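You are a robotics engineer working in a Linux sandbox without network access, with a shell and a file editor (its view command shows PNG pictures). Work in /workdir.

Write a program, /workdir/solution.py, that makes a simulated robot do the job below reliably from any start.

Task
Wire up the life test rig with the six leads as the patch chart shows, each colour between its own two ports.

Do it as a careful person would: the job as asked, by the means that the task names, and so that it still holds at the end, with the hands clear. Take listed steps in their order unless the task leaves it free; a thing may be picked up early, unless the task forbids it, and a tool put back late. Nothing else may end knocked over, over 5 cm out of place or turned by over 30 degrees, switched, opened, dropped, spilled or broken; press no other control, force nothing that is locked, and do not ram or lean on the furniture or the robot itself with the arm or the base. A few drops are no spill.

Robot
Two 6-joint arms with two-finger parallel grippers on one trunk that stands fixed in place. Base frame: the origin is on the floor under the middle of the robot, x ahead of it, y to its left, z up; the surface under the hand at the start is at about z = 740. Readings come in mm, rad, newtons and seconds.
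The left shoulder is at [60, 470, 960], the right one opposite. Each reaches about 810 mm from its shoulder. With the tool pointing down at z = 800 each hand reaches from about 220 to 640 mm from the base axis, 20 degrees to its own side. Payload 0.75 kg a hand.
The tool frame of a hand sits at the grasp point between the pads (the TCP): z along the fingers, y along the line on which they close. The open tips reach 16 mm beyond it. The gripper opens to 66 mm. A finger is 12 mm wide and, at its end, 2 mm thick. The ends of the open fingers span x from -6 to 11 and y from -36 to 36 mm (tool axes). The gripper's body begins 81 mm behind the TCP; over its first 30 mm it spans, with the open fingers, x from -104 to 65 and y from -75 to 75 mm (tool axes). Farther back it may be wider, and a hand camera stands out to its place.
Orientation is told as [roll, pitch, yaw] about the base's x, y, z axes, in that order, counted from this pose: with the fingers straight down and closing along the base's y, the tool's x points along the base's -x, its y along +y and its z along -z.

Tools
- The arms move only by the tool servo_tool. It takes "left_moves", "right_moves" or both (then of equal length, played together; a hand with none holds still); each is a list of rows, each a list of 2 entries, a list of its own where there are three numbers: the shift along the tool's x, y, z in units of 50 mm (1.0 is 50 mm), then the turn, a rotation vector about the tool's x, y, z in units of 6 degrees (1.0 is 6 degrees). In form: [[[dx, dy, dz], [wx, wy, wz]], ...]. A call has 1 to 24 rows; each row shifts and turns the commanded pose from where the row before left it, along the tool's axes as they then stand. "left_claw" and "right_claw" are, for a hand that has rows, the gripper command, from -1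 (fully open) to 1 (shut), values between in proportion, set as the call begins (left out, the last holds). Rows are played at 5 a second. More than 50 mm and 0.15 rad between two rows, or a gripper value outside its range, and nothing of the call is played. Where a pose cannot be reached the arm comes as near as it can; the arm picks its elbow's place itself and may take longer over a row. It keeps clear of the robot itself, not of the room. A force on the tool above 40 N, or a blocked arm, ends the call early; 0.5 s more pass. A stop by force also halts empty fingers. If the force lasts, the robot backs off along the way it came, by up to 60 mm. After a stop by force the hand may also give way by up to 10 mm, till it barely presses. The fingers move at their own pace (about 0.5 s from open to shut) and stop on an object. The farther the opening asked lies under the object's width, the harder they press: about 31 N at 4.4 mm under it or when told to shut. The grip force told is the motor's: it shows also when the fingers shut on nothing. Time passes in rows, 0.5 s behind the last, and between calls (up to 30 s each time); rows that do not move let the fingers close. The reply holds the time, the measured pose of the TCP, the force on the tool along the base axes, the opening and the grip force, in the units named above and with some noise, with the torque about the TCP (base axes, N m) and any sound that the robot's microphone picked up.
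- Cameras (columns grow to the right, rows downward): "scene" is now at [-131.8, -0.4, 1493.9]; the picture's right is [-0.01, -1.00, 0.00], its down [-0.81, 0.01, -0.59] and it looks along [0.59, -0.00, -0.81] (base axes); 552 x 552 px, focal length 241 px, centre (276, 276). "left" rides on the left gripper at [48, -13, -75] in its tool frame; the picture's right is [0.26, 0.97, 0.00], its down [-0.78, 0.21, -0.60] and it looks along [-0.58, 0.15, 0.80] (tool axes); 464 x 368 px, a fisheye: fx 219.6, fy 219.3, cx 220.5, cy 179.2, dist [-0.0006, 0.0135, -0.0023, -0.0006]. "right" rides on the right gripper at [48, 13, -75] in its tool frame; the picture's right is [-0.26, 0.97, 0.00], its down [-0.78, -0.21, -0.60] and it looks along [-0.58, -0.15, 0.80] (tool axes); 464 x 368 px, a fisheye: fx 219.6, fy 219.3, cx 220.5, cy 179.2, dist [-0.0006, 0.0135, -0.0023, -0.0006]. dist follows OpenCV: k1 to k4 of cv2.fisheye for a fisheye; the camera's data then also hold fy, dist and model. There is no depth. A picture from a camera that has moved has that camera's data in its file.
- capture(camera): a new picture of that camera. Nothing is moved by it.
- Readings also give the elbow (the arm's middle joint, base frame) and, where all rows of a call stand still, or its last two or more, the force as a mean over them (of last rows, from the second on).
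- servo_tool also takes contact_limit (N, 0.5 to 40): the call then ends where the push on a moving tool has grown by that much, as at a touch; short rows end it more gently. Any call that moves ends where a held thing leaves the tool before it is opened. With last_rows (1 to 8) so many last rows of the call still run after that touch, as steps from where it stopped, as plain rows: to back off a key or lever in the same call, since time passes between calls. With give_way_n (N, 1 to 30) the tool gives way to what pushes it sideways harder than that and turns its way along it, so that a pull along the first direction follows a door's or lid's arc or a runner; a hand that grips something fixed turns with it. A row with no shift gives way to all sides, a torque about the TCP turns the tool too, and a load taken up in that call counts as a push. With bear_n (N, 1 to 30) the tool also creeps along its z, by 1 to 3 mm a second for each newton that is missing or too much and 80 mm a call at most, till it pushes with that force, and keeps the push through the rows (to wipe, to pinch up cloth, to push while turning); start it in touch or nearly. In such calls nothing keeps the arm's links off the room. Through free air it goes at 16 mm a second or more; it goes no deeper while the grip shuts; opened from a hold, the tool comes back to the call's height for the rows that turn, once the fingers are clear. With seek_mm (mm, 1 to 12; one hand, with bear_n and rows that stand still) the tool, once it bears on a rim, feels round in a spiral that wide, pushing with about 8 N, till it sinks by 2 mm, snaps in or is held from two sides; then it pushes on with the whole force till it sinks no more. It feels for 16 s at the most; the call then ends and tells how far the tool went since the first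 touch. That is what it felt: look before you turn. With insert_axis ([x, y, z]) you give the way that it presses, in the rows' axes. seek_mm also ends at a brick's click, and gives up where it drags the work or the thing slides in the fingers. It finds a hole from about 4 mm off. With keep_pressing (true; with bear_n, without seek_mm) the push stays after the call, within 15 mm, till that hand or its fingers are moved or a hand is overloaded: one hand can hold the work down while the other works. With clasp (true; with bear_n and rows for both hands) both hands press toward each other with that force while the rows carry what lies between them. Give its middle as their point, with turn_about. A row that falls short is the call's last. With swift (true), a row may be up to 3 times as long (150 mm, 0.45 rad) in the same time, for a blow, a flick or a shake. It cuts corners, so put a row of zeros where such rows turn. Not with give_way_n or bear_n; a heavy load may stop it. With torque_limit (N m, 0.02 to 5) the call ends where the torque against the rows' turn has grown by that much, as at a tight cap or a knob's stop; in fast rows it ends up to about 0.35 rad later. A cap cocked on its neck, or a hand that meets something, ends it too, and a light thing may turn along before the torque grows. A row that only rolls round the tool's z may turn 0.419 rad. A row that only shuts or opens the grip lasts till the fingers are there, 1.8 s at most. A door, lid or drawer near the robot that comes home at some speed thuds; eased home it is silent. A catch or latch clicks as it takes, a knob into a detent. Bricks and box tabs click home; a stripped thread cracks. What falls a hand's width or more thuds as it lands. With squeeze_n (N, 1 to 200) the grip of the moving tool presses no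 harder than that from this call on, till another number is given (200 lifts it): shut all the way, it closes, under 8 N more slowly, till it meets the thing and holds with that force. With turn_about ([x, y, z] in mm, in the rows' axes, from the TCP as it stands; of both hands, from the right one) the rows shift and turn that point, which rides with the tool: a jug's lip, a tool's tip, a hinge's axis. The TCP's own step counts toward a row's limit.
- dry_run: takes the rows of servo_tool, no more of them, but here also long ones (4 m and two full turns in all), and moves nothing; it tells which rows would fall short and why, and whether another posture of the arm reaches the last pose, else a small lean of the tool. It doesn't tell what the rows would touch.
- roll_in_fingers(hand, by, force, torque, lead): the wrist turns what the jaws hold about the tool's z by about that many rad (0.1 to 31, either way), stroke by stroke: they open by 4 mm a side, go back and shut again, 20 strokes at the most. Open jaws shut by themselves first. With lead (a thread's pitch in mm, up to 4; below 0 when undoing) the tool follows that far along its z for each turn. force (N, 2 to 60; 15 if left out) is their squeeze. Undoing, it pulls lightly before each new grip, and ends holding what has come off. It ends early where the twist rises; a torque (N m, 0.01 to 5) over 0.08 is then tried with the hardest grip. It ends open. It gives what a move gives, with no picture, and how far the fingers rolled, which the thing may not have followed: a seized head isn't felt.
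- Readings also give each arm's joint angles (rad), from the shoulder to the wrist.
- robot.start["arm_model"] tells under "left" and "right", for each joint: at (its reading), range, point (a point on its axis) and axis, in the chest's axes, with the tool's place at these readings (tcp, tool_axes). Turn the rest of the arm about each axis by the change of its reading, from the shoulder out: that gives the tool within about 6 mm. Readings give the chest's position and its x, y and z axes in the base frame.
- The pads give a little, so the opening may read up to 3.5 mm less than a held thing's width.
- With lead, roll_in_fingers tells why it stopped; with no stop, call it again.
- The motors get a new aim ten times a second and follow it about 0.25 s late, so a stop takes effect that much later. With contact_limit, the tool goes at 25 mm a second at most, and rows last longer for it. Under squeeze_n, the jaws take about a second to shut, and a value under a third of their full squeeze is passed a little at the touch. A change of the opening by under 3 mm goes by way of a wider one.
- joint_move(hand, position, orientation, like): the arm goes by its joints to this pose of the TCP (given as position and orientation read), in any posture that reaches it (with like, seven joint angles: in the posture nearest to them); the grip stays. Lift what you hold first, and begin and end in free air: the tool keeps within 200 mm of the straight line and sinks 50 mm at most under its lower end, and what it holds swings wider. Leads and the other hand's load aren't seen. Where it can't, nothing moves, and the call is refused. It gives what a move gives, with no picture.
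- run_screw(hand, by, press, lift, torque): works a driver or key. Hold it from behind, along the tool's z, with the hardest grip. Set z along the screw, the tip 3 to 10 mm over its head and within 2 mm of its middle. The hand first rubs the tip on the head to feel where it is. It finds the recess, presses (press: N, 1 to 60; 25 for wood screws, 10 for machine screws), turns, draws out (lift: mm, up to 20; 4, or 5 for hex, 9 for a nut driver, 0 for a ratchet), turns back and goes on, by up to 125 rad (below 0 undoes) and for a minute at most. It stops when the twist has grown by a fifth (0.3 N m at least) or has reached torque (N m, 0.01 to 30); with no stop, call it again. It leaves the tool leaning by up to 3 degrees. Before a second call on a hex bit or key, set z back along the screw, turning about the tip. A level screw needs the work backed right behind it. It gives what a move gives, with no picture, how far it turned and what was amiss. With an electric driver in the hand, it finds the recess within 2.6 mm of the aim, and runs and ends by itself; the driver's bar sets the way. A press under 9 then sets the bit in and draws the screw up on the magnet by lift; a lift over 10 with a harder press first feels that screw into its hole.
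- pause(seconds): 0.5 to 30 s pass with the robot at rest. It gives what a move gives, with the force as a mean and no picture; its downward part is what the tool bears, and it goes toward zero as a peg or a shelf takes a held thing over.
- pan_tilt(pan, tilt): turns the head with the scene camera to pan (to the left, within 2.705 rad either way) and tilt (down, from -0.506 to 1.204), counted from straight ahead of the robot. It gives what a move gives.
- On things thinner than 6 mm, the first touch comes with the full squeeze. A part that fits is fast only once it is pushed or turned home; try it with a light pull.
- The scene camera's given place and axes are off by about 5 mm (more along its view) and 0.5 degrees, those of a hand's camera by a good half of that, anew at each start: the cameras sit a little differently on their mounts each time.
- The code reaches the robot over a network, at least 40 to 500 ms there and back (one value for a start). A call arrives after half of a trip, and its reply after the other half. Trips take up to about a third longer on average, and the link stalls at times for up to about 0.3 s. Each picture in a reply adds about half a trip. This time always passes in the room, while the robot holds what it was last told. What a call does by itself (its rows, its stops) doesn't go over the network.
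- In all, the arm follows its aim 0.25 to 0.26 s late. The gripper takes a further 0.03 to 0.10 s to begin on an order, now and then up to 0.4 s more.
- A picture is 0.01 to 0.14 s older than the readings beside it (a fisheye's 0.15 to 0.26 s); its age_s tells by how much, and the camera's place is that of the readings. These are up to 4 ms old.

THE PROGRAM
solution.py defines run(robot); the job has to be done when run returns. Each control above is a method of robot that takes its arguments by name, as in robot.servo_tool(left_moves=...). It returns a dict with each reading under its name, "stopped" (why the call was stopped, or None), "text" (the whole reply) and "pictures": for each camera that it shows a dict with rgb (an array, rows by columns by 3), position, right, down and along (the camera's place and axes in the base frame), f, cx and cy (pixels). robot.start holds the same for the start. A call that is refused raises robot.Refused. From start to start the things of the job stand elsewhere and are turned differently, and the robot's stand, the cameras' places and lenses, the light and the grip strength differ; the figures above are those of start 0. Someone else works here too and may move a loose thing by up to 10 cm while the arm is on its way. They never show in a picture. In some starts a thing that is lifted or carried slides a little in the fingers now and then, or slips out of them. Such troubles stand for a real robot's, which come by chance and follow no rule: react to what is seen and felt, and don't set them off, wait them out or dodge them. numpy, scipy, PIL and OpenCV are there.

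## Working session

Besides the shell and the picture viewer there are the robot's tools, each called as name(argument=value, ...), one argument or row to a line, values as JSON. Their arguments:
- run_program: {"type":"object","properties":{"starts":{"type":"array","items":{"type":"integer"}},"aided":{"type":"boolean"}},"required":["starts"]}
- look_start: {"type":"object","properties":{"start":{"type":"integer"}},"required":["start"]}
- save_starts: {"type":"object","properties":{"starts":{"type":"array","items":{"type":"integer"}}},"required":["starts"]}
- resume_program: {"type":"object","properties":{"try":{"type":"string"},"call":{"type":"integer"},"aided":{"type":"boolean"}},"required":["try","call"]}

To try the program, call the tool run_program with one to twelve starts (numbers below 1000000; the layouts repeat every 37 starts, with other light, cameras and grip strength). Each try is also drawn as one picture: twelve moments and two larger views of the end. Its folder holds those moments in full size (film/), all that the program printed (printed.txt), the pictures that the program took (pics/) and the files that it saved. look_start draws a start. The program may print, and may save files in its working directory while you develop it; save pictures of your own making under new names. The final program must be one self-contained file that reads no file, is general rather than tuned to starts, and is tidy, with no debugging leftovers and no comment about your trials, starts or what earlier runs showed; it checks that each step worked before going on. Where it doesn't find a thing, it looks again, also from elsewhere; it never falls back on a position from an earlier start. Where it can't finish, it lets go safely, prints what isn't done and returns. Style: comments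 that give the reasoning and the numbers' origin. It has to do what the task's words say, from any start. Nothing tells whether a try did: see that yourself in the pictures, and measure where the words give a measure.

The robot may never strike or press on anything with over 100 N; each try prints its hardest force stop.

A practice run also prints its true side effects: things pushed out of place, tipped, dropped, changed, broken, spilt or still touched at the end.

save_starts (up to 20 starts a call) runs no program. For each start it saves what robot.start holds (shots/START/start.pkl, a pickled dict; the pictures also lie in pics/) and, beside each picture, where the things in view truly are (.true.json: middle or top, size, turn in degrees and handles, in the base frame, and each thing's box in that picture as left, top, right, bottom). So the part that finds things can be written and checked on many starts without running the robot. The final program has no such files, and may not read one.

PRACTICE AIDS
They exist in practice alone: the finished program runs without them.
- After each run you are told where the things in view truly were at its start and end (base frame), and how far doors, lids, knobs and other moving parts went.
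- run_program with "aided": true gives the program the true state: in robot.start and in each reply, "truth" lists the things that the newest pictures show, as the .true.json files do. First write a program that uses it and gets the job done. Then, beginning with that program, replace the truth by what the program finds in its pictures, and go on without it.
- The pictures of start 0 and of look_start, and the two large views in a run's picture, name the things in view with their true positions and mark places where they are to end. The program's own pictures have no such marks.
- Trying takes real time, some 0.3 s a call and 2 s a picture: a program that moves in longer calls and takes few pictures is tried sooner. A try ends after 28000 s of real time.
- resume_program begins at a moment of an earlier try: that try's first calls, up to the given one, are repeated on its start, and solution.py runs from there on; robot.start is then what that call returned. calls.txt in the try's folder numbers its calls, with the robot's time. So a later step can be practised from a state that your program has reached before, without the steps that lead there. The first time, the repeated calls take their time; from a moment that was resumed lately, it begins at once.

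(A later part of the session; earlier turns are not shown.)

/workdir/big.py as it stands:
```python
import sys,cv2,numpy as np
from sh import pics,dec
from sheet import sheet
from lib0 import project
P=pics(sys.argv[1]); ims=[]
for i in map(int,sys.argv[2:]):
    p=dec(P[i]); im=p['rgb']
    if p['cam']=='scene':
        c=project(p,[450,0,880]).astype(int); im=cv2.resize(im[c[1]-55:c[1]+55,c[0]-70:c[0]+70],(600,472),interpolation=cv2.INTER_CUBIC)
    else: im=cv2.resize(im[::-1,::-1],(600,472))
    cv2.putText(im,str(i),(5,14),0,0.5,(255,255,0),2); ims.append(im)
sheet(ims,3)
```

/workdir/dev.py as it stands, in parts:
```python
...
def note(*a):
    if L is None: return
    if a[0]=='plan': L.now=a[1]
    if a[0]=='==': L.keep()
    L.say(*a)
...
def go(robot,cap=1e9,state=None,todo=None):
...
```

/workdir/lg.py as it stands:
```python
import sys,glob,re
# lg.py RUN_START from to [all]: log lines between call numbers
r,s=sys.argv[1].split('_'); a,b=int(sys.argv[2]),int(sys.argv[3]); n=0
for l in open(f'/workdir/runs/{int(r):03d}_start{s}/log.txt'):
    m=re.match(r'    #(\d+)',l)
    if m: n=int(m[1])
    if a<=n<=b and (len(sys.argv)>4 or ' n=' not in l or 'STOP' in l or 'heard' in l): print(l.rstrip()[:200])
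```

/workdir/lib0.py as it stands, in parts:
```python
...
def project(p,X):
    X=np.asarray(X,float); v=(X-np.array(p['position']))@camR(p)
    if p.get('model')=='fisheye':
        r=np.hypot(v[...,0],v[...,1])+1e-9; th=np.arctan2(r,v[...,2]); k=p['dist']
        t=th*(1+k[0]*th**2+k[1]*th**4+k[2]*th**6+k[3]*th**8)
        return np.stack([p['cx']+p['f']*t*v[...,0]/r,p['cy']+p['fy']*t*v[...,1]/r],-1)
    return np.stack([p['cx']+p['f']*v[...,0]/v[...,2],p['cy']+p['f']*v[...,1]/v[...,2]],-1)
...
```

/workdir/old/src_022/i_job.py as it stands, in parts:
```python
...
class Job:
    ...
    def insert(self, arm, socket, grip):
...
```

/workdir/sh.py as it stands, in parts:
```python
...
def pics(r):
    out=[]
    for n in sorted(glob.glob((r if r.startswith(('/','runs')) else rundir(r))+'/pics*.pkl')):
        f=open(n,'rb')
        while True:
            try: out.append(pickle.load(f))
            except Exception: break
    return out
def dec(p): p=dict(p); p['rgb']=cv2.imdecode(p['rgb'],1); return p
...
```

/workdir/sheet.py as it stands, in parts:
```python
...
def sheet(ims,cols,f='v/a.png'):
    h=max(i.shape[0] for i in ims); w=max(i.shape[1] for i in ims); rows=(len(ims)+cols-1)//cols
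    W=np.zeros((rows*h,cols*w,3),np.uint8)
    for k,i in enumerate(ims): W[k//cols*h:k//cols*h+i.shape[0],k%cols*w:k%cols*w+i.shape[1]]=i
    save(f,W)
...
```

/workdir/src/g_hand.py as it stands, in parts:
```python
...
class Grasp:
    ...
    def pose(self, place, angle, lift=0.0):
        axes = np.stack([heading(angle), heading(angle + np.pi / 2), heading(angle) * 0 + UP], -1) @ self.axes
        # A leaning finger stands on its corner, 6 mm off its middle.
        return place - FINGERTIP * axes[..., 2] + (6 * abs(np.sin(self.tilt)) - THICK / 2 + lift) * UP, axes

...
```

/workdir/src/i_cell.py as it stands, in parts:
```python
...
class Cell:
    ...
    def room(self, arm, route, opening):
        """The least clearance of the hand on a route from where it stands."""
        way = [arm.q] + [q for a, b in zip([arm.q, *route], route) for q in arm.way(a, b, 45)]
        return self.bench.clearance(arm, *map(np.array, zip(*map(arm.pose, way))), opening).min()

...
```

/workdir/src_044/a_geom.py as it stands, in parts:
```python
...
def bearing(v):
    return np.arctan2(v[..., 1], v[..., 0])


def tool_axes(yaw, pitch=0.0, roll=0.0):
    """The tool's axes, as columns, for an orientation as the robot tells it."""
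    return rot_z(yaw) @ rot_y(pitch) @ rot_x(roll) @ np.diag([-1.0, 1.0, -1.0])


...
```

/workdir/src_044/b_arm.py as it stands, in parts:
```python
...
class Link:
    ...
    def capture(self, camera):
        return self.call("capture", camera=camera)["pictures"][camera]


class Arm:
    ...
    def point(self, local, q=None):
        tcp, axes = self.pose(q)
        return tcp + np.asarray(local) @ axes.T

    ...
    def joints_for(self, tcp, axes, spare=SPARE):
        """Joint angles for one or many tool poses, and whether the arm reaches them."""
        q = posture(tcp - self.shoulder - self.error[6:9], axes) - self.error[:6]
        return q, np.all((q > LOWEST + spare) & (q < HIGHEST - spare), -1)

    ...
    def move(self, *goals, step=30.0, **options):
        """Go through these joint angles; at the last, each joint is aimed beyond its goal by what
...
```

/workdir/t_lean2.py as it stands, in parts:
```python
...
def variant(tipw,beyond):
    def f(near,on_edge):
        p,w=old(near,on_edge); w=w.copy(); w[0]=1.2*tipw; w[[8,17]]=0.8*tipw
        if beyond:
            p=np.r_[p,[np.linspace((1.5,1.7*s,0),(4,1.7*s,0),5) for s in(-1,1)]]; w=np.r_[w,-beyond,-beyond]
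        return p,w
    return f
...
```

View /workdir/v/a.png

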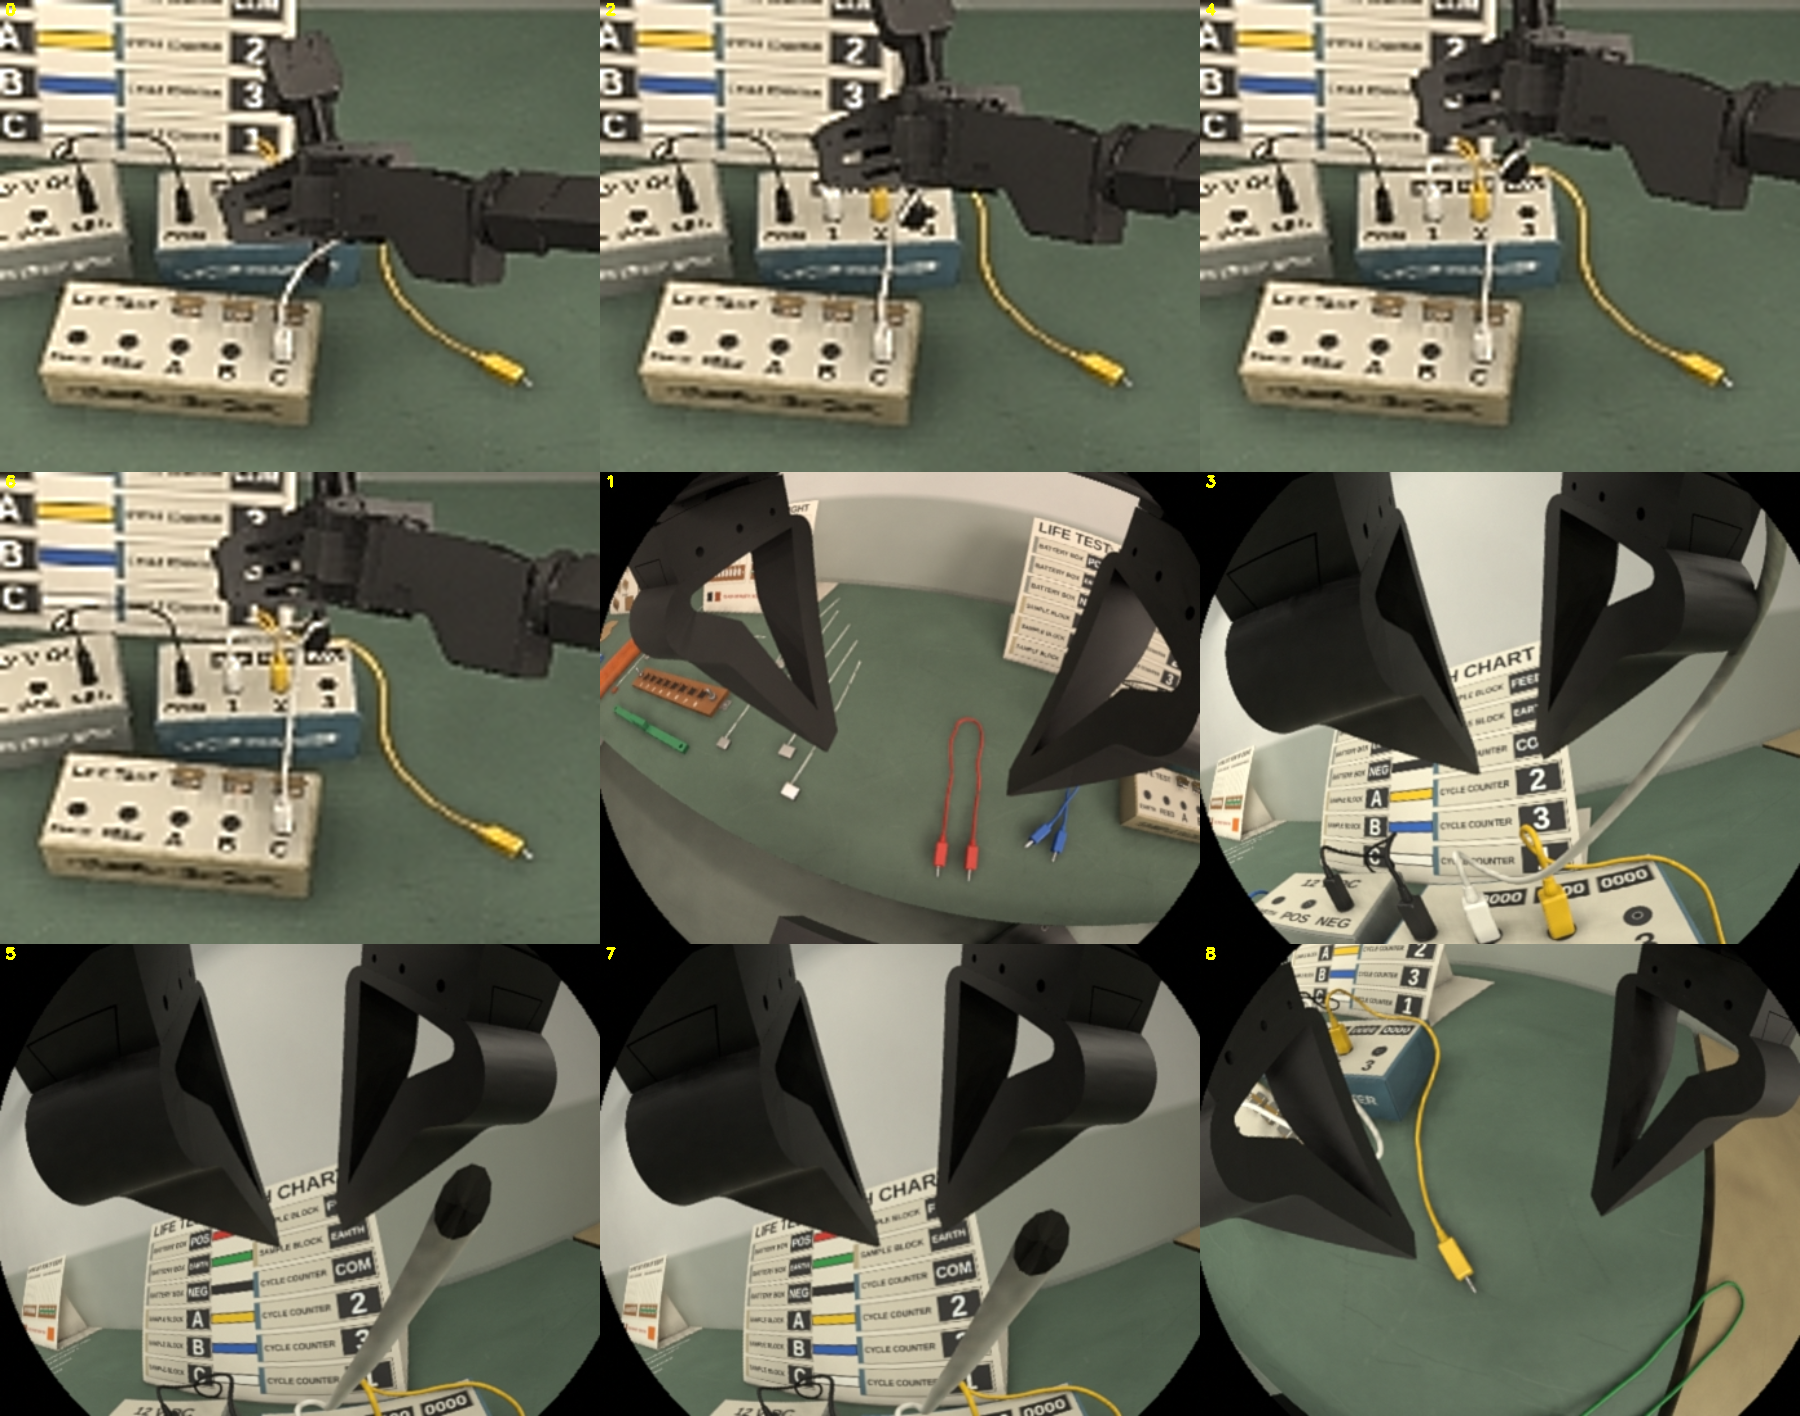

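```bash
cd /workdir && cat > solution.py <<'E'
import sys; sys.path.insert(0,'/workdir')
from dev import *
def todo(job):
    cell=job.cell; arm=cell.arms[1]; link=cell.link; link.seated=5
    q0=arm.q.copy(); ROLL=np.eye(6)[5]
    for roll in (1.4,-1.4,1.4):
        st=arm.move(q0-0.3*SHOULDER,step=25,contact_limit=12)
        link.capture('scene'); link.capture('right')
        if not st: break
        arm.move(q0-0.11*SHOULDER)
        arm.move(q0-0.11*SHOULDER+roll*ROLL)
        link.capture('scene'); link.capture('right')
        arm.move(q0-0.11*SHOULDER)
        link.capture('scene'); link.capture('right')
def run(robot): go(robot,state='/workdir/runs/044_start27/state401.pkl',todo=todo)
E
```

```text
(no output)
```

resume_program(
  try="044_start27",
  call=401,
)

```text
start 27: the program ran to its end; ended at 716 s after 30 calls; force stops 0; side effects: lt white lead is still touched; picture: runs/047_start27/film.png
truly, at the start (base frame, mm): red lead middle [426.0, 469.0, 743.0]; red plug middle [298.0, 476.0, 746.0], turned -85.0 degrees; red plug middle [301.0, 439.0, 746.0], turned -85.0 degrees; green lead middle [397.0, -372.0, 743.0]; green plug middle [305.0, -282.0, 746.0], turned -126.0 degrees; green plug middle [283.0, -313.0, 746.0], turned -126.0 degrees; black lead middle [511.0, -164.0, 743.0]; black plug middle [395.0, -110.0, 746.0], turned -106.0 degrees; black plug middle [384.0, -147.0, 746.0], turned -106.0 degrees; yellow lead middle [588.0, 594.0, 743.0]; yellow plug middle [459.0, 588.0, 746.0], turned -79.0 degrees; yellow plug middle [467.0, 551.0, 746.0], turned -79.0 degrees; blue lead middle [480.0, 356.0, 743.0]; blue plug middle [353.0, 367.0, 746.0], turned -87.0 degrees; blue plug middle [355.0,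 330.0, 746.0], turned -87.0 degrees; white lead middle [598.0, -266.0, 743.0]
truly, at the end (base frame, mm): red lead middle [426.0, 469.0, 743.0]; red plug middle [298.0, 476.0, 746.0], turned -85.0 degrees; red plug middle [301.0, 439.0, 746.0], turned -85.0 degrees; green lead middle [397.0, -372.0, 743.0]; green plug middle [305.0, -282.0, 746.0], turned -126.0 degrees; green plug middle [283.0, -313.0, 746.0], turned -126.0 degrees; black lead middle [605.0, 185.0, 824.0]; black plug middle [553.0, 189.0, 813.0], turned -70.0 degrees; black plug middle [539.0, 101.0, 813.0], turned 94.0 degrees; yellow lead middle [545.0, -44.0, 791.0]; yellow plug middle [544.0, 18.0, 813.0], turned 109.0 degrees; yellow plug middle [412.0, -176.0, 746.0], turned -35.0 degrees; blue lead middle [458.0, 306.0, 766.0]; blue plug middle [349.0, 353.0, 746.0], turned 24.0 degrees; blue plug middle [341.0, 323.0, 746.0], turned 132.0 degrees; white lead middle [459.0, 7.0, 901.0]
filled 5
```

```bash
cd /workdir; ls runs | tail -2; python lg.py 47_27 0 60 all | cut -c1-200; python big.py 47_27 0 2 4 1 3 5 6 7
```

```text
046_start27
047_start27
    #1 [683.5] r n=8 (511 0.10 969) F (1.00 -2.00 -3.0) op 21.80 STOP stopped in row 7 (right hand): the force on the tool changed by as much as was asked; the commanded pose now l
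    #2 pic 0 scene
    #3 pic 1 right
    #4 [685.6] r n=2 (516 8.1 942) F (-10.0 -13.0 1.00) op 21.80
    #5 [688.4] r n=10 (517 3.2 922) F (-0.00 -2.00 -2.00) op 21.80
    #6 pic 2 scene
    #7 pic 3 right
    #8 [692.2] r n=11 (519 5.9 946) F (2.00 3.0 -5.0) op 21.80
    #9 pic 4 scene
    #10 pic 5 right
    #11 [695.1] r n=5 (518 5.9 969) F (-5.0 -9.0 -1.00) op 21.80 STOP stopped in row 2 (right hand): the force on the tool changed by as much as was asked; the commanded pose now l
    #12 pic 6 scene
    #13 pic 7 right
    #14 [697.1] r n=2 (518 6.0 936) F (-4.0 -5.0 3.0) op 21.80
    #15 [700.1] r n=11 (517 6.8 929) F (-2.00 -3.0 3.0) op 21.80
    #16 pic 8 scene
    #17 pic 9 right
    #18 [704.0] r n=11 (517 5.0 928) F (1.00 2.00 -5.0) op 21.80
    #19 pic 10 scene
    #20 pic 11 right
    #21 [706.4] r n=6 (518 5.4 942) F (0.00 -0.00 2.00) op 21.80 STOP stopped in row 1 (right hand): the force on the tool changed by as much as was asked; the commanded pose now l
    #22 pic 12 scene
    #23 pic 13 right
    #24 [708.2] r n=1 (519 5.7 930) F (-6.0 -7.0 3.0) op 21.80
    #25 [711.2] r n=11 (516 6.6 925) F (6.0 9.0 -8.0) op 21.80
    #26 pic 14 scene
    #27 pic 15 right
    #28 [715.1] r n=11 (518 4.4 929) F (4.0 6.0 -4.0) op 21.80
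    #29 pic 16 scene
    #30 pic 17 right
END 5 t 715.10 cpu 0.41
```

View /workdir/v/a.png

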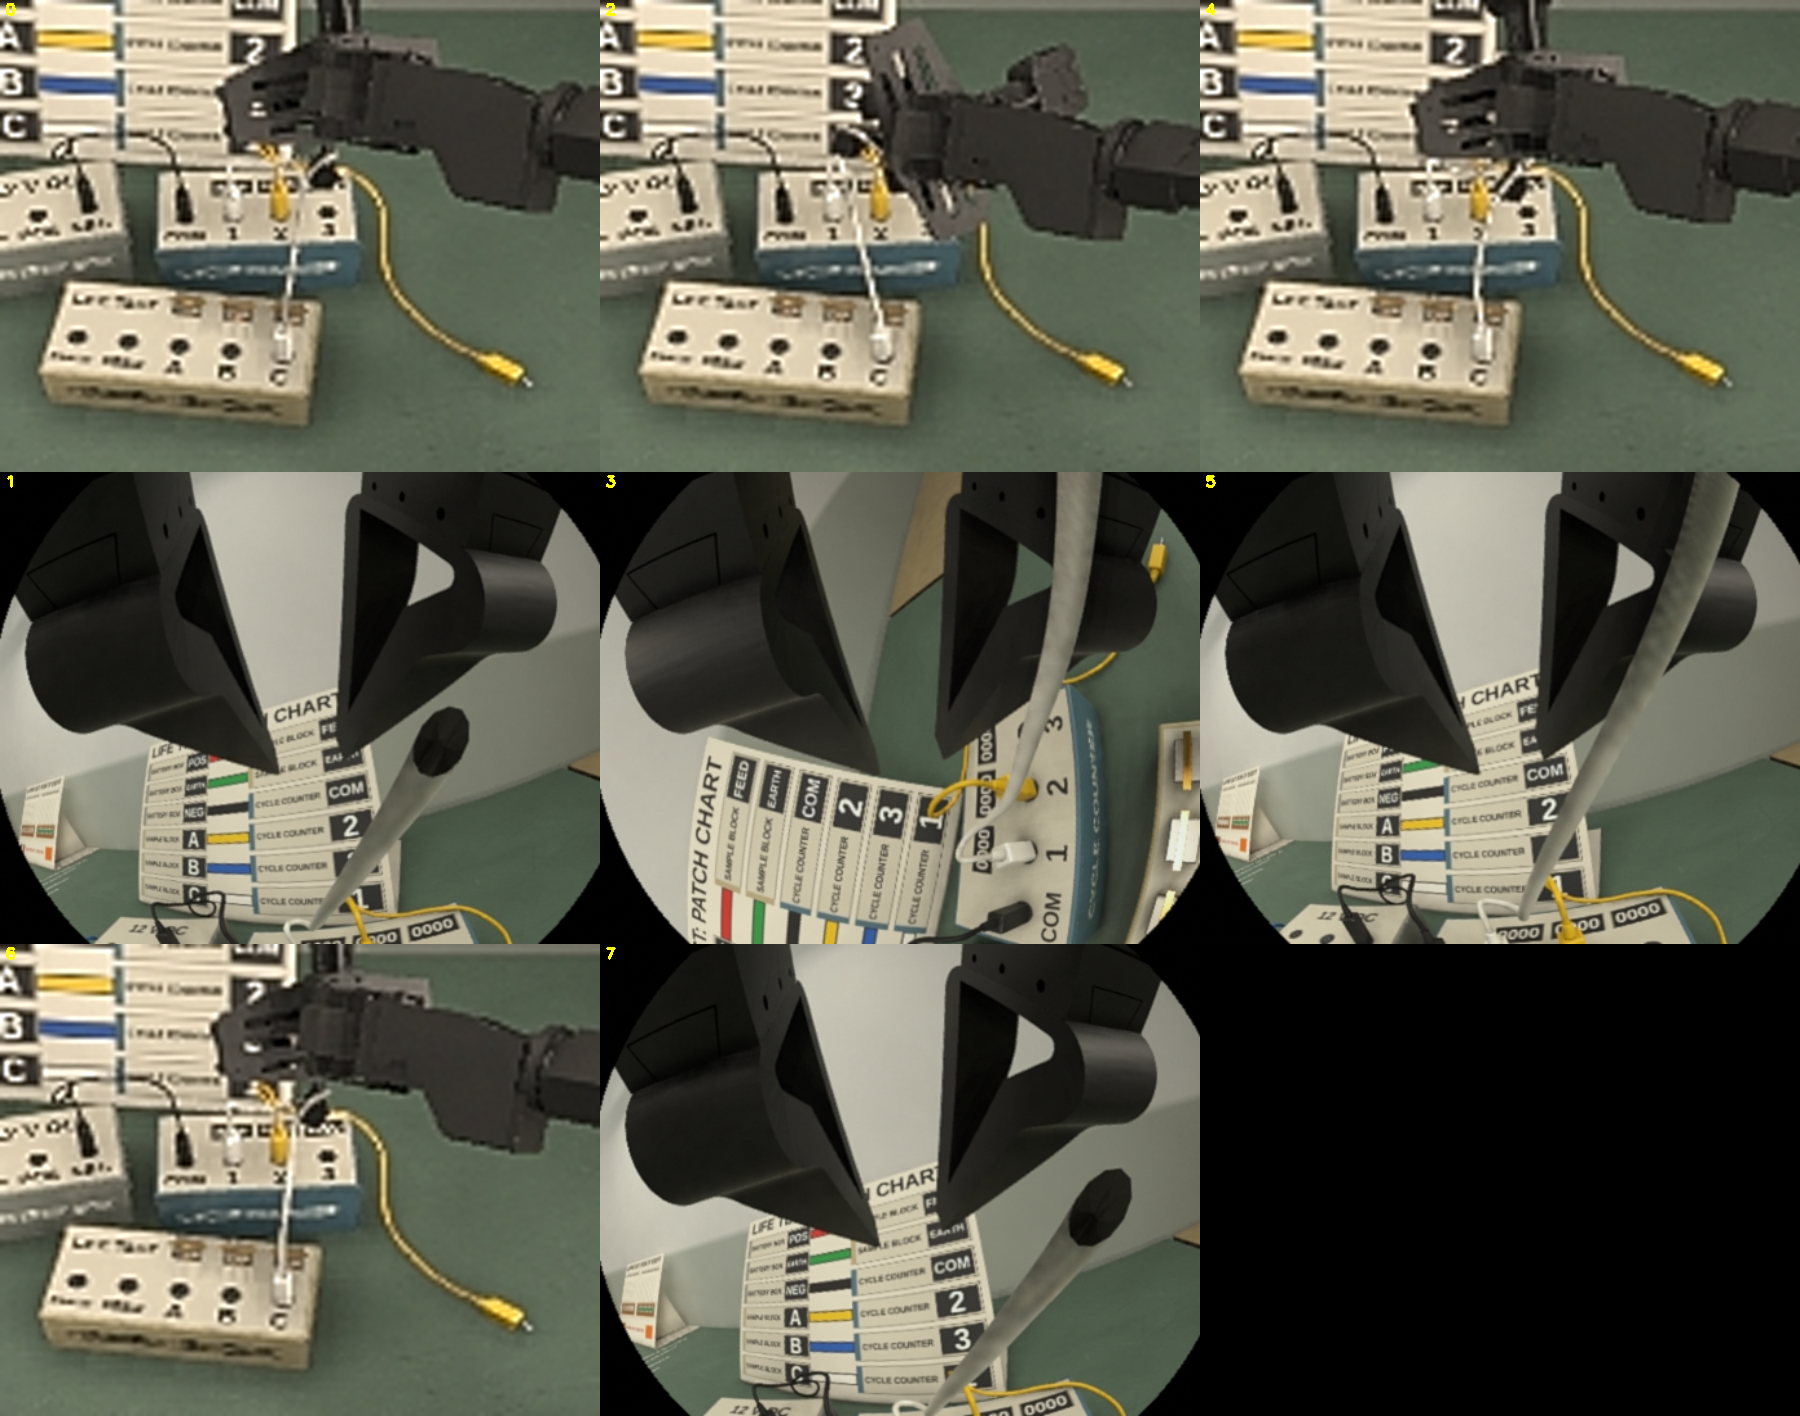

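```bash
cd /workdir && python - <<'E'
import sys,cv2,numpy as np
from sh import pics,dec
from sheet import sheet
from lib0 import project
P=pics('47_27'); ims=[]
for i in (0,2,4,8,10,14):
    p=dec(P[i]); c=project(p,P[i+1]['view'][0]).astype(int); im=cv2.resize(p['rgb'][c[1]-18:c[1]+22,c[0]-25:c[0]+25],(600,472),interpolation=cv2.INTER_CUBIC); im=(255*(im/255.)**0.7).astype(np.uint8)
    cv2.putText(im,str(i),(5,14),0,0.5,(255,255,0),2); ims.append(im)
for i in (9,11,15):
    ims.append(cv2.resize(dec(P[i])['rgb'][::-1,::-1],(600,472)))
sheet(ims,3)
E
```

```text
(no output)
```

View /workdir/v/a.png

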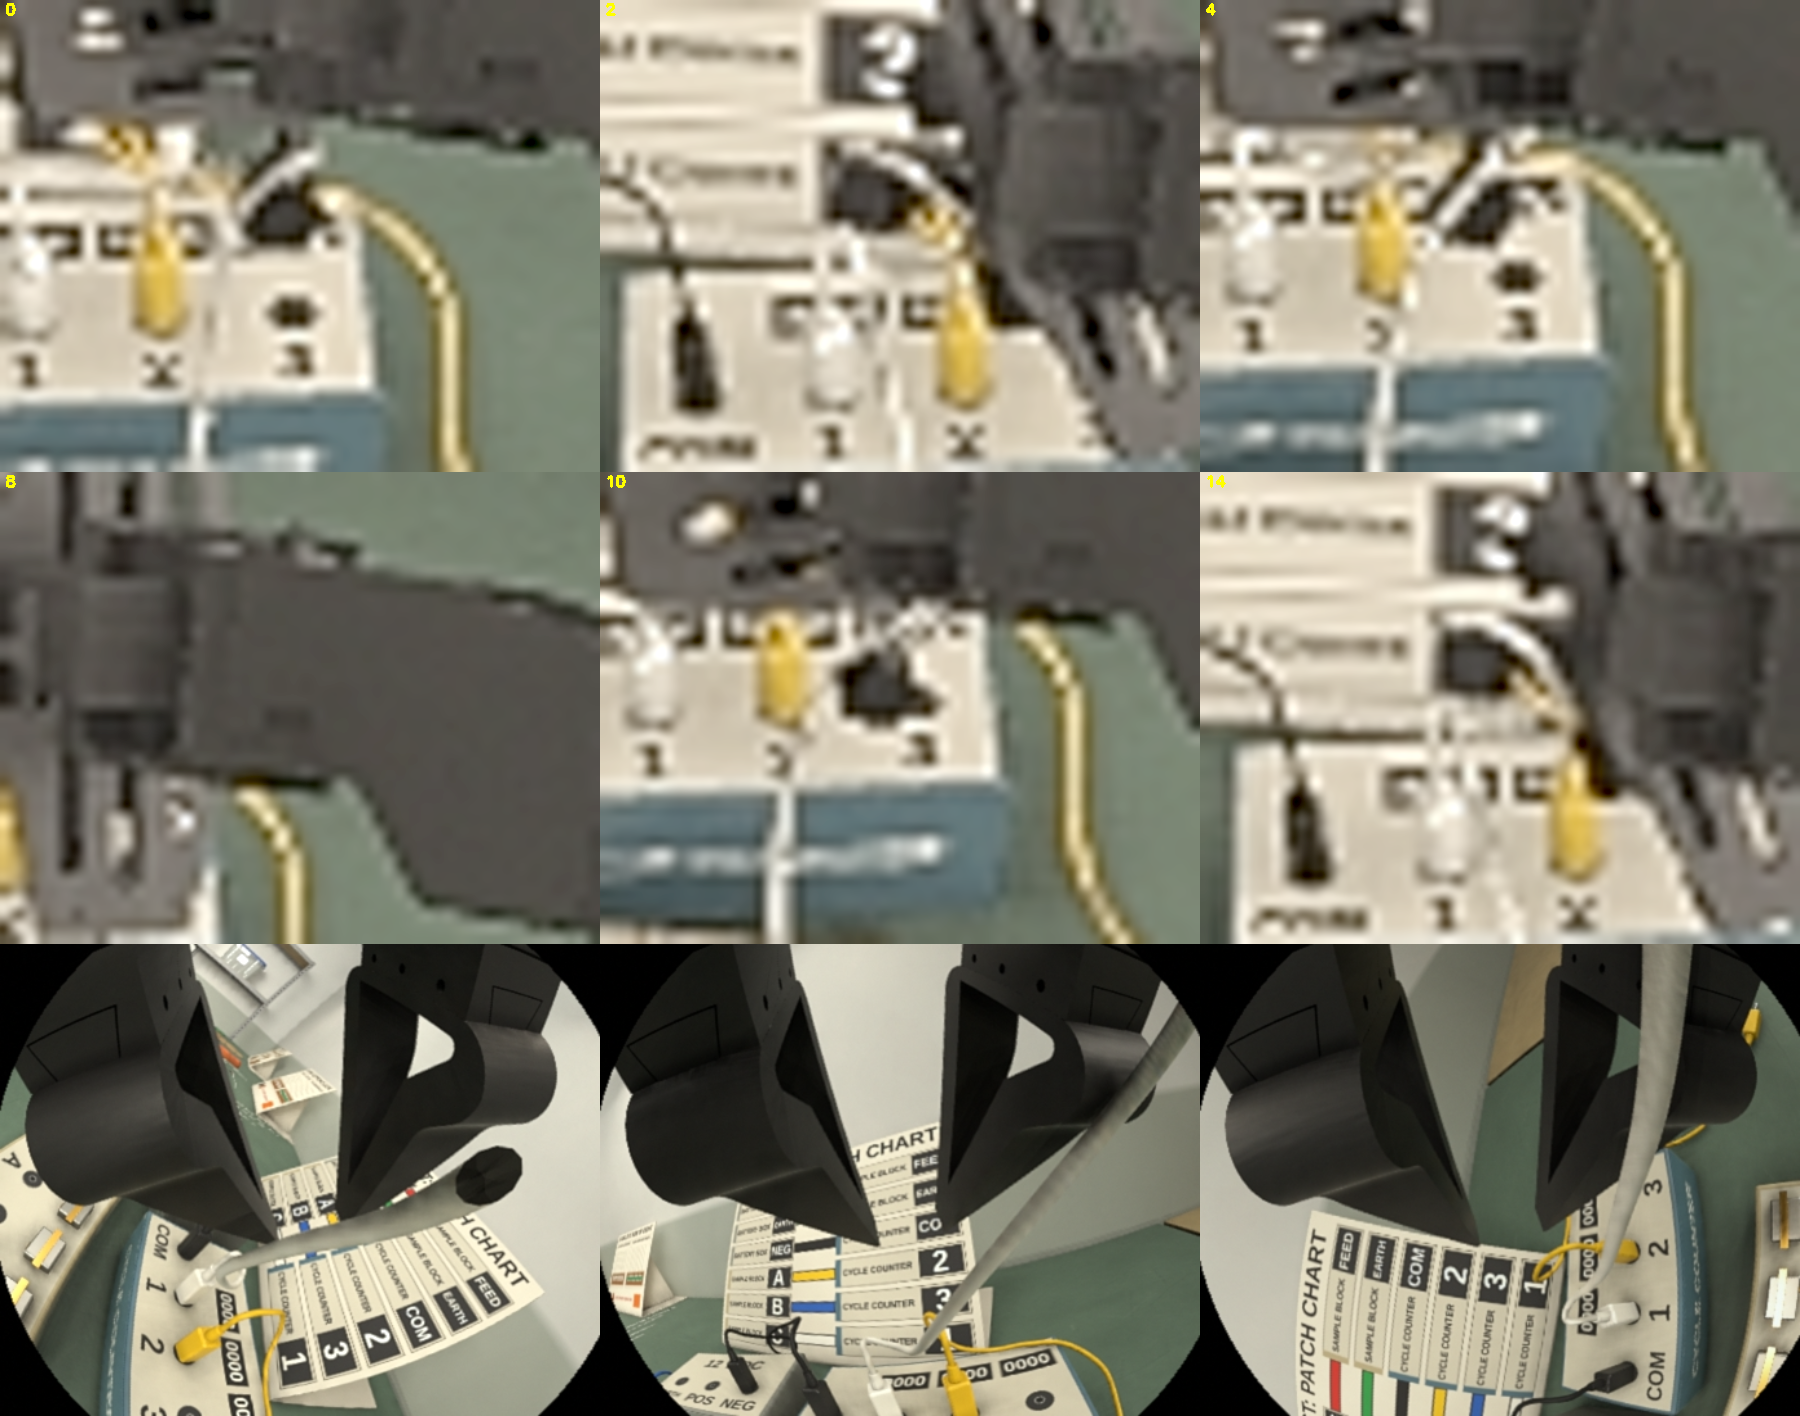

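```bash
cd /workdir && cat > solution.py <<'E'
import sys; sys.path.insert(0,'/workdir')
from dev import *
def todo(job):
    cell=job.cell; arm=cell.arms[1]; link=cell.link; link.seated=5
    cam=np.array([54,13*arm.sign,-83.]); yaw=bearing(arm.pose()[1][:,2])
    st=arm.move(arm.q-0.3*SHOULDER,step=25,contact_limit=20)
    place=arm.point(cam)
    for turn,pitch in ((0,-0.3),(0,0.3),(0.8,-0.3),(-0.8,-0.3)):
        if not st: break
        axes=tool_axes(yaw+turn,pitch)
        (lo,hi),ok=arm.joints_for(place-axes@cam+np.outer((-30,60),UP),axes,spare=0)
        note('try',turn,pitch,ok,cell.room(arm,[lo],24))
        if not ok.all(): continue
        arm.move(lo)
        link.capture('scene'); link.capture('right')
        st=arm.move(hi,step=25,contact_limit=20)
        link.capture('scene'); link.capture('right')
def run(robot): go(robot,state='/workdir/runs/044_start27/state401.pkl',todo=todo)
E
```

```text
(no output)
```

resume_program(
  try="044_start27",
  call=401,
)

```text
start 27: the program ran to its end; ended at 685 s after 1 calls; force stops 0; side effects: lt white lead is still touched; picture: runs/048_start27/film.png
truly, at the start (base frame, mm): red lead middle [426.0, 469.0, 743.0]; red plug middle [298.0, 476.0, 746.0], turned -85.0 degrees; red plug middle [301.0, 439.0, 746.0], turned -85.0 degrees; green lead middle [397.0, -372.0, 743.0]; green plug middle [305.0, -282.0, 746.0], turned -126.0 degrees; green plug middle [283.0, -313.0, 746.0], turned -126.0 degrees; black lead middle [511.0, -164.0, 743.0]; black plug middle [395.0, -110.0, 746.0], turned -106.0 degrees; black plug middle [384.0, -147.0, 746.0], turned -106.0 degrees; yellow lead middle [588.0, 594.0, 743.0]; yellow plug middle [459.0, 588.0, 746.0], turned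 -79.0 degrees; yellow plug middle [467.0, 551.0, 746.0], turned -79.0 degrees; blue lead middle [480.0, 356.0, 743.0]; blue plug middle [353.0, 367.0, 746.0], turned -87.0 degrees; blue plug middle [355.0, 330.0, 746.0], turned -87.0 degrees; white lead middle [598.0, -266.0, 743.0]
truly, at the end (base frame, mm): red lead middle [426.0, 469.0, 743.0]; red plug middle [298.0, 476.0, 746.0], turned -85.0 degrees; red plug middle [301.0, 439.0, 746.0], turned -85.0 degrees; green lead middle [397.0, -372.0, 743.0]; green plug middle [305.0, -282.0, 746.0], turned -126.0 degrees; green plug middle [283.0, -313.0, 746.0], turned -126.0 degrees; black lead middle [605.0, 185.0, 824.0]; black plug middle [553.0, 189.0, 813.0], turned -70.0 degrees; black plug middle [539.0, 101.0, 813.0], turned 94.0 degrees; yellow lead middle [545.0, -44.0, 791.0]; yellow plug middle [544.0, 18.0, 813.0], turned 109.0 degrees; yellow plug middle [412.0, -176.0, 746.0], turned -35.0 degrees; blue lead middle [458.0, 306.0, 766.0]; blue plug middle [349.0, 353.0, 746.0], turned 24.0 degrees; blue plug middle [341.0, 323.0, 746.0], turned 132.0 degrees; white lead middle [452.0, 11.0, 913.0]
filled 5
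```

```bash
cd /workdir; ls runs | tail -1; python lg.py 48_27 0 60 all | cut -c1-140; python big.py 48_27 0 2 1 3
```

```text
048_start27
    #1 [684.6] r n=8 (511 1.50 972) F (1.00 -2.00 -3.0) op 21.80 STOP stopped in row 8 (right hand): the force on the tool changed by as muc
try 0 -0.30 (1.00 0.00) 46.66
CRASH Traceback (most recent call last):
  File "/workdir/dev.py", line 70, in go
    (todo or Job.work)(Job(cell))
    ~~~~~~~~~~~~~~~~~~^^^^^^^^^^^
  File "solution.py", line 12, in todo
    note('try',turn,pitch,ok,cell.room(arm,[lo],24))
                             ~~~~~~~~~^^^^^^^^^^^^^
  File "/workdir/src/i_cell.py", line 52, in room
    way = [arm.q] + [q for a, b in zip([arm.q, *route], route) for q in arm.way(a, b, 45)]
                                                                        ~~~~~~~^^^^^^^^^^
  File "/workdir/src/b_arm.py", line 155, in way
    count = int(max(norm(b - a) / step, norm(goal - start) / 0.14)) + 1
            ~~~^^^^^^^^^^^^^^^^^^^^^^^^^^^^^^^^^^^^^^^^^^^^^^^^^^^^
ValueError: cannot convert float NaN to integer

END 5 t 684.60 cpu 0.04Traceback (most recent call last):
  File "/workdir/big.py", line 7, in <module>
    p=dec(P[i]); im=p['rgb']
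          ~^^^
IndexError: list index out of range
```

```bash
cd /workdir && cat > solution.py <<'E'
import sys; sys.path.insert(0,'/workdir')
from dev import *
def todo(job):
    cell=job.cell; arm=cell.arms[1]; link=cell.link; link.seated=5
    cam=np.array([54,13*arm.sign,-83.])
    st=arm.move(arm.q-0.3*SHOULDER,step=25,contact_limit=20)
    place=arm.point(cam); yaw=bearing(place-arm.shoulder)
    for turn in (0,0.9,-0.9,0):
        if not st: break
        for pitch in np.arange(0.3,-1.2,-0.1):
            axes=tool_axes(yaw+turn,pitch)
            (lo,hi),ok=arm.joints_for(place-axes@cam+np.outer((-25,45),UP),axes,spare=0)
            if ok.all(): break
        else: continue
        note('try',turn,pitch,ok,cell.room(arm,[lo],24))
        arm.move(lo)
        link.capture('scene'); link.capture('right')
        st=arm.move(hi,step=25,contact_limit=20)
        link.capture('scene'); link.capture('right')
def run(robot): go(robot,state='/workdir/runs/044_start27/state401.pkl',todo=todo)
E
```

```text
(no output)
```

resume_program(
  try="044_start27",
  call=401,
)

```text
start 27: the program ran to its end; ended at 693 s after 7 calls; force stops 0; side effects: lt white lead is still touched; picture: runs/049_start27/film.png
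truly, at the start (base frame, mm): red lead middle [426.0, 469.0, 743.0]; red plug middle [298.0, 476.0, 746.0], turned -85.0 degrees; red plug middle [301.0, 439.0, 746.0], turned -85.0 degrees; green lead middle [397.0, -372.0, 743.0]; green plug middle [305.0, -282.0, 746.0], turned -126.0 degrees; green plug middle [283.0, -313.0, 746.0], turned -126.0 degrees; black lead middle [511.0, -164.0, 743.0]; black plug middle [395.0, -110.0, 746.0], turned -106.0 degrees; black plug middle [384.0, -147.0, 746.0], turned -106.0 degrees; yellow lead middle [588.0, 594.0, 743.0]; yellow plug middle [459.0, 588.0, 746.0], turned -79.0 degrees; yellow plug middle [467.0, 551.0, 746.0], turned -79.0 degrees; blue lead middle [480.0, 356.0, 743.0]; blue plug middle [353.0, 367.0, 746.0], turned -87.0 degrees; blue plug middle [355.0, 330.0, 746.0], turned -87.0 degrees; white lead middle [598.0, -266.0, 743.0]
truly, at the end (base frame, mm): red lead middle [426.0, 469.0, 743.0]; red plug middle [298.0, 476.0, 746.0], turned -85.0 degrees; red plug middle [301.0, 439.0, 746.0], turned -85.0 degrees; green lead middle [397.0, -372.0, 743.0]; green plug middle [305.0, -282.0, 746.0], turned -126.0 degrees; green plug middle [283.0, -313.0, 746.0], turned -126.0 degrees; black lead middle [605.0, 185.0, 824.0]; black plug middle [553.0, 189.0, 813.0], turned -70.0 degrees; black plug middle [539.0, 101.0, 813.0], turned 94.0 degrees; yellow lead middle [545.0, -44.0, 791.0]; yellow plug middle [544.0, 18.0, 813.0], turned 109.0 degrees; yellow plug middle [412.0, -176.0, 746.0], turned -35.0 degrees; blue lead middle [458.0, 306.0, 766.0]; blue plug middle [349.0, 353.0, 746.0], turned 24.0 degrees; blue plug middle [341.0, 323.0, 746.0], turned 132.0 degrees; white lead middle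 [451.0, 13.0, 937.0]
filled 5
```

```bash
cd /workdir; ls runs | tail -1; python lg.py 49_27 0 60 all | cut -c1-140; python big.py 49_27 0 2 1 3
```

```text
049_start27
    #1 [684.3] r n=8 (511 0.60 971) F (2.00 0.00 -2.00) op 21.80 STOP stopped in row 7 (right hand): the force on the tool changed by as muc
try 0 -0.50 (1.00 1.00) 61.76
    #2 [687.8] r n=13 (475 41.3 912) F (-16.0 -19.0 -2.00) op 21.80
    #3 pic 0 scene
    #4 pic 1 right
    #5 [691.9] r n=3 (476 39.6 958) F (-11.0 -14.0 -9.0) op 21.80  [heard: pop]
    #6 pic 2 scene
    #7 pic 3 right
END 5 t 691.90 cpu 0.13
```

View /workdir/v/a.png

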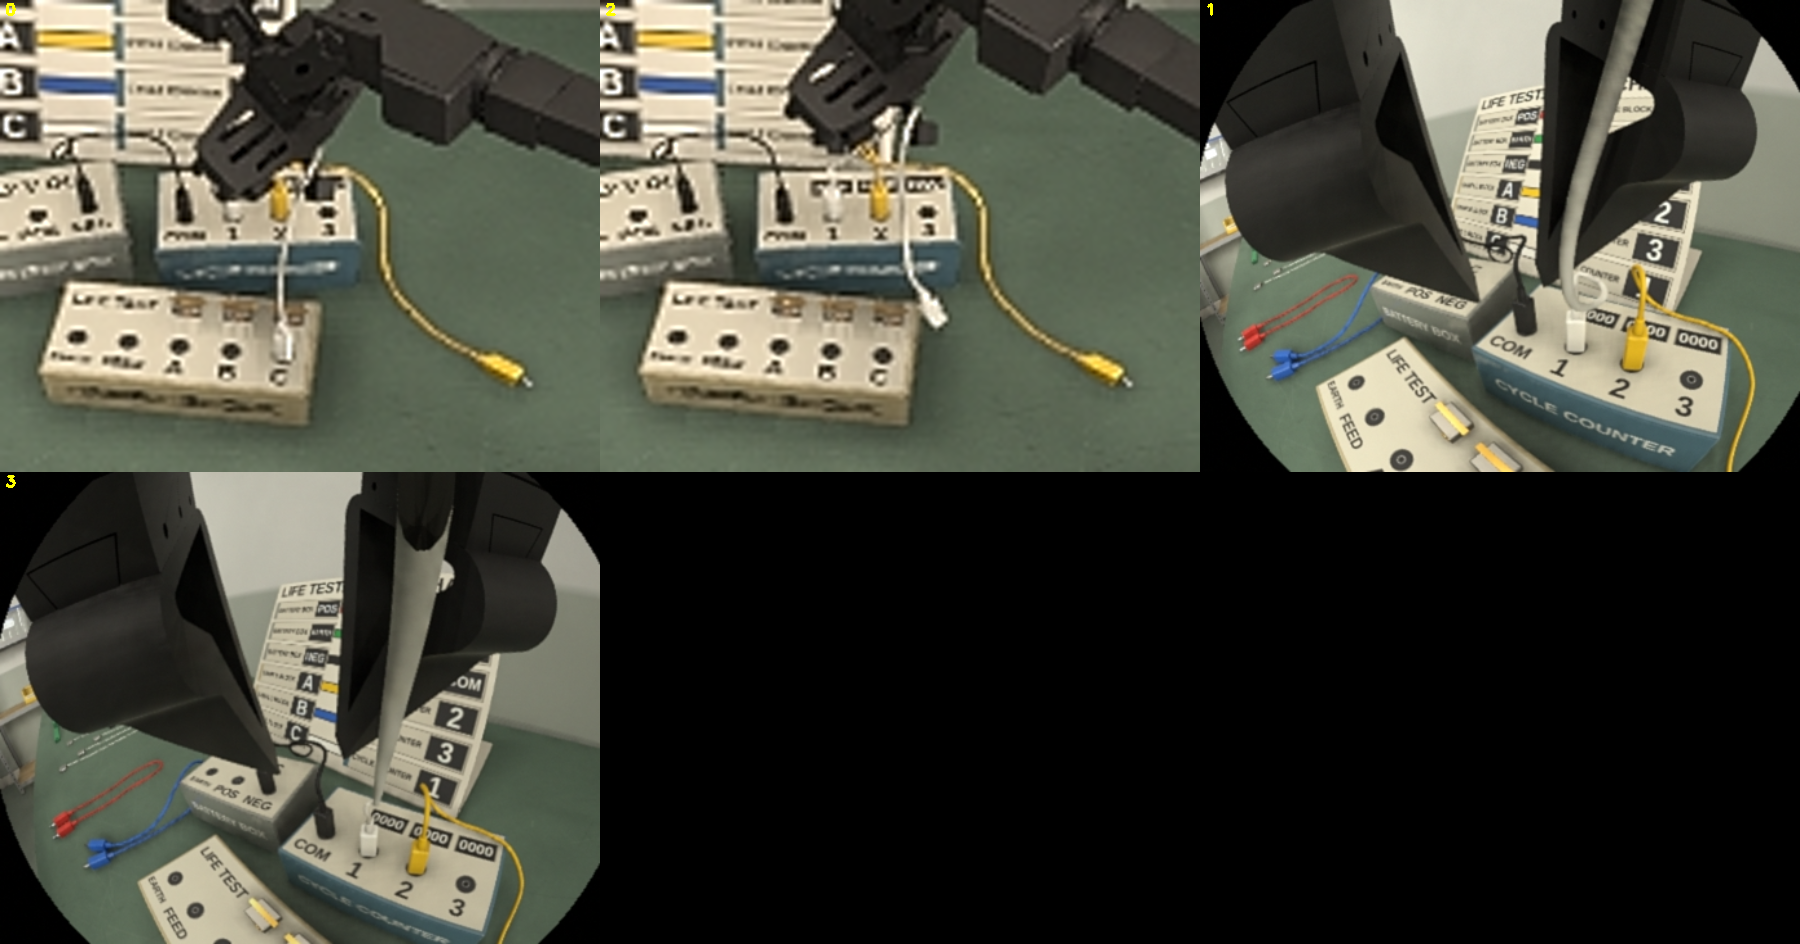

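```bash
cd /workdir && cat > solution.py <<'E'
import sys; sys.path.insert(0,'/workdir')
from dev import *
def todo(job):
    cell=job.cell; arm=cell.arms[1]; link=cell.link; link.seated=5
    top=arm.q-0.3*SHOULDER; ROLL=np.eye(6)[5]
    for roll in eval(open('/workdir/variant.txt').read()):
        goal=top+roll*ROLL
        if roll: arm.move(np.where(SHOULDER,arm.q+0.08,goal))
        st=arm.move(goal,step=25,contact_limit=16)
        link.capture('scene'); link.capture('right')
        if not st: break
def run(robot): go(robot,state='/workdir/runs/044_start27/state401.pkl',todo=todo)
E
echo "(0,1.5,-1.5)" > variant.txt
```

```text
(no output)
```

resume_program(
  try="044_start27",
  call=401,
)

```text
start 27: the program ran to its end; ended at 698 s after 11 calls; force stops 0; side effects: none; picture: runs/050_start27/film.png
truly, at the start (base frame, mm): red lead middle [426.0, 469.0, 743.0]; red plug middle [298.0, 476.0, 746.0], turned -85.0 degrees; red plug middle [301.0, 439.0, 746.0], turned -85.0 degrees; green lead middle [397.0, -372.0, 743.0]; green plug middle [305.0, -282.0, 746.0], turned -126.0 degrees; green plug middle [283.0, -313.0, 746.0], turned -126.0 degrees; black lead middle [511.0, -164.0, 743.0]; black plug middle [395.0, -110.0, 746.0], turned -106.0 degrees; black plug middle [384.0, -147.0, 746.0], turned -106.0 degrees; yellow lead middle [588.0, 594.0, 743.0]; yellow plug middle [459.0, 588.0, 746.0], turned -79.0 degrees; yellow plug middle [467.0, 551.0, 746.0], turned -79.0 degrees; blue lead middle [480.0, 356.0, 743.0]; blue plug middle [353.0, 367.0, 746.0], turned -87.0 degrees; blue plug middle [355.0, 330.0, 746.0], turned -87.0 degrees; white lead middle [598.0, -266.0, 743.0]
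truly, at the end (base frame, mm): red lead middle [426.0, 469.0, 743.0]; red plug middle [298.0, 476.0, 746.0], turned -85.0 degrees; red plug middle [301.0, 439.0, 746.0], turned -85.0 degrees; green lead middle [397.0, -372.0, 743.0]; green plug middle [305.0, -282.0, 746.0], turned -126.0 degrees; green plug middle [283.0, -313.0, 746.0], turned -126.0 degrees; black lead middle [605.0, 185.0, 824.0]; black plug middle [553.0, 189.0, 813.0], turned -70.0 degrees; yellow lead middle [545.0, -44.0, 791.0]; yellow plug middle [544.0, 18.0, 813.0], turned 109.0 degrees; yellow plug middle [412.0, -176.0, 746.0], turned -35.0 degrees; blue lead middle [458.0, 306.0, 766.0]; blue plug middle [349.0, 353.0, 746.0], turned 24.0 degrees; blue plug middle [341.0, 323.0, 746.0], turned 132.0 degrees; white lead middle [475.0, -26.0, 857.0]; white plug middle [399.0, 14.0, 799.0], turned 75.0 degrees
filled 5
```

```bash
cd /workdir && echo "(0,-1.5,1.5)" > variant.txt
```

```text
(no output)
```

resume_program(
  try="044_start27",
  call=401,
)

```text
start 27: the program ran to its end; ended at 698 s after 11 calls; force stops 0; side effects: lt white lead is still touched; picture: runs/051_start27/film.png
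truly, at the start (base frame, mm): red lead middle [426.0, 469.0, 743.0]; red plug middle [298.0, 476.0, 746.0], turned -85.0 degrees; red plug middle [301.0, 439.0, 746.0], turned -85.0 degrees; green lead middle [397.0, -372.0, 743.0]; green plug middle [305.0, -282.0, 746.0], turned -126.0 degrees; green plug middle [283.0, -313.0, 746.0], turned -126.0 degrees; black lead middle [511.0, -164.0, 743.0]; black plug middle [395.0, -110.0, 746.0], turned -106.0 degrees; black plug middle [384.0, -147.0, 746.0], turned -106.0 degrees; yellow lead middle [588.0, 594.0, 743.0]; yellow plug middle [459.0, 588.0, 746.0], turned -79.0 degrees; yellow plug middle [467.0, 551.0, 746.0], turned -79.0 degrees; blue lead middle [480.0, 356.0, 743.0]; blue plug middle [353.0, 367.0, 746.0], turned -87.0 degrees; blue plug middle [355.0, 330.0, 746.0], turned -87.0 degrees; white lead middle [598.0, -266.0, 743.0]
truly, at the end (base frame, mm): red lead middle [426.0, 469.0, 743.0]; red plug middle [298.0, 476.0, 746.0], turned -85.0 degrees; red plug middle [301.0, 439.0, 746.0], turned -85.0 degrees; green lead middle [397.0, -372.0, 743.0]; green plug middle [305.0, -282.0, 746.0], turned -126.0 degrees; green plug middle [283.0, -313.0, 746.0], turned -126.0 degrees; black lead middle [605.0, 185.0, 824.0]; black plug middle [553.0, 189.0, 813.0], turned -70.0 degrees; black plug middle [539.0, 101.0, 813.0], turned 94.0 degrees; yellow lead middle [545.0, -44.0, 791.0]; yellow plug middle [544.0, 18.0, 813.0], turned 109.0 degrees; yellow plug middle [412.0, -176.0, 746.0], turned -35.0 degrees; blue lead middle [458.0, 306.0, 766.0]; blue plug middle [349.0, 353.0, 746.0], turned 24.0 degrees; blue plug middle [341.0, 323.0, 746.0], turned 132.0 degrees; white lead middle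 [463.0, 30.0, 891.0]
filled 5
```

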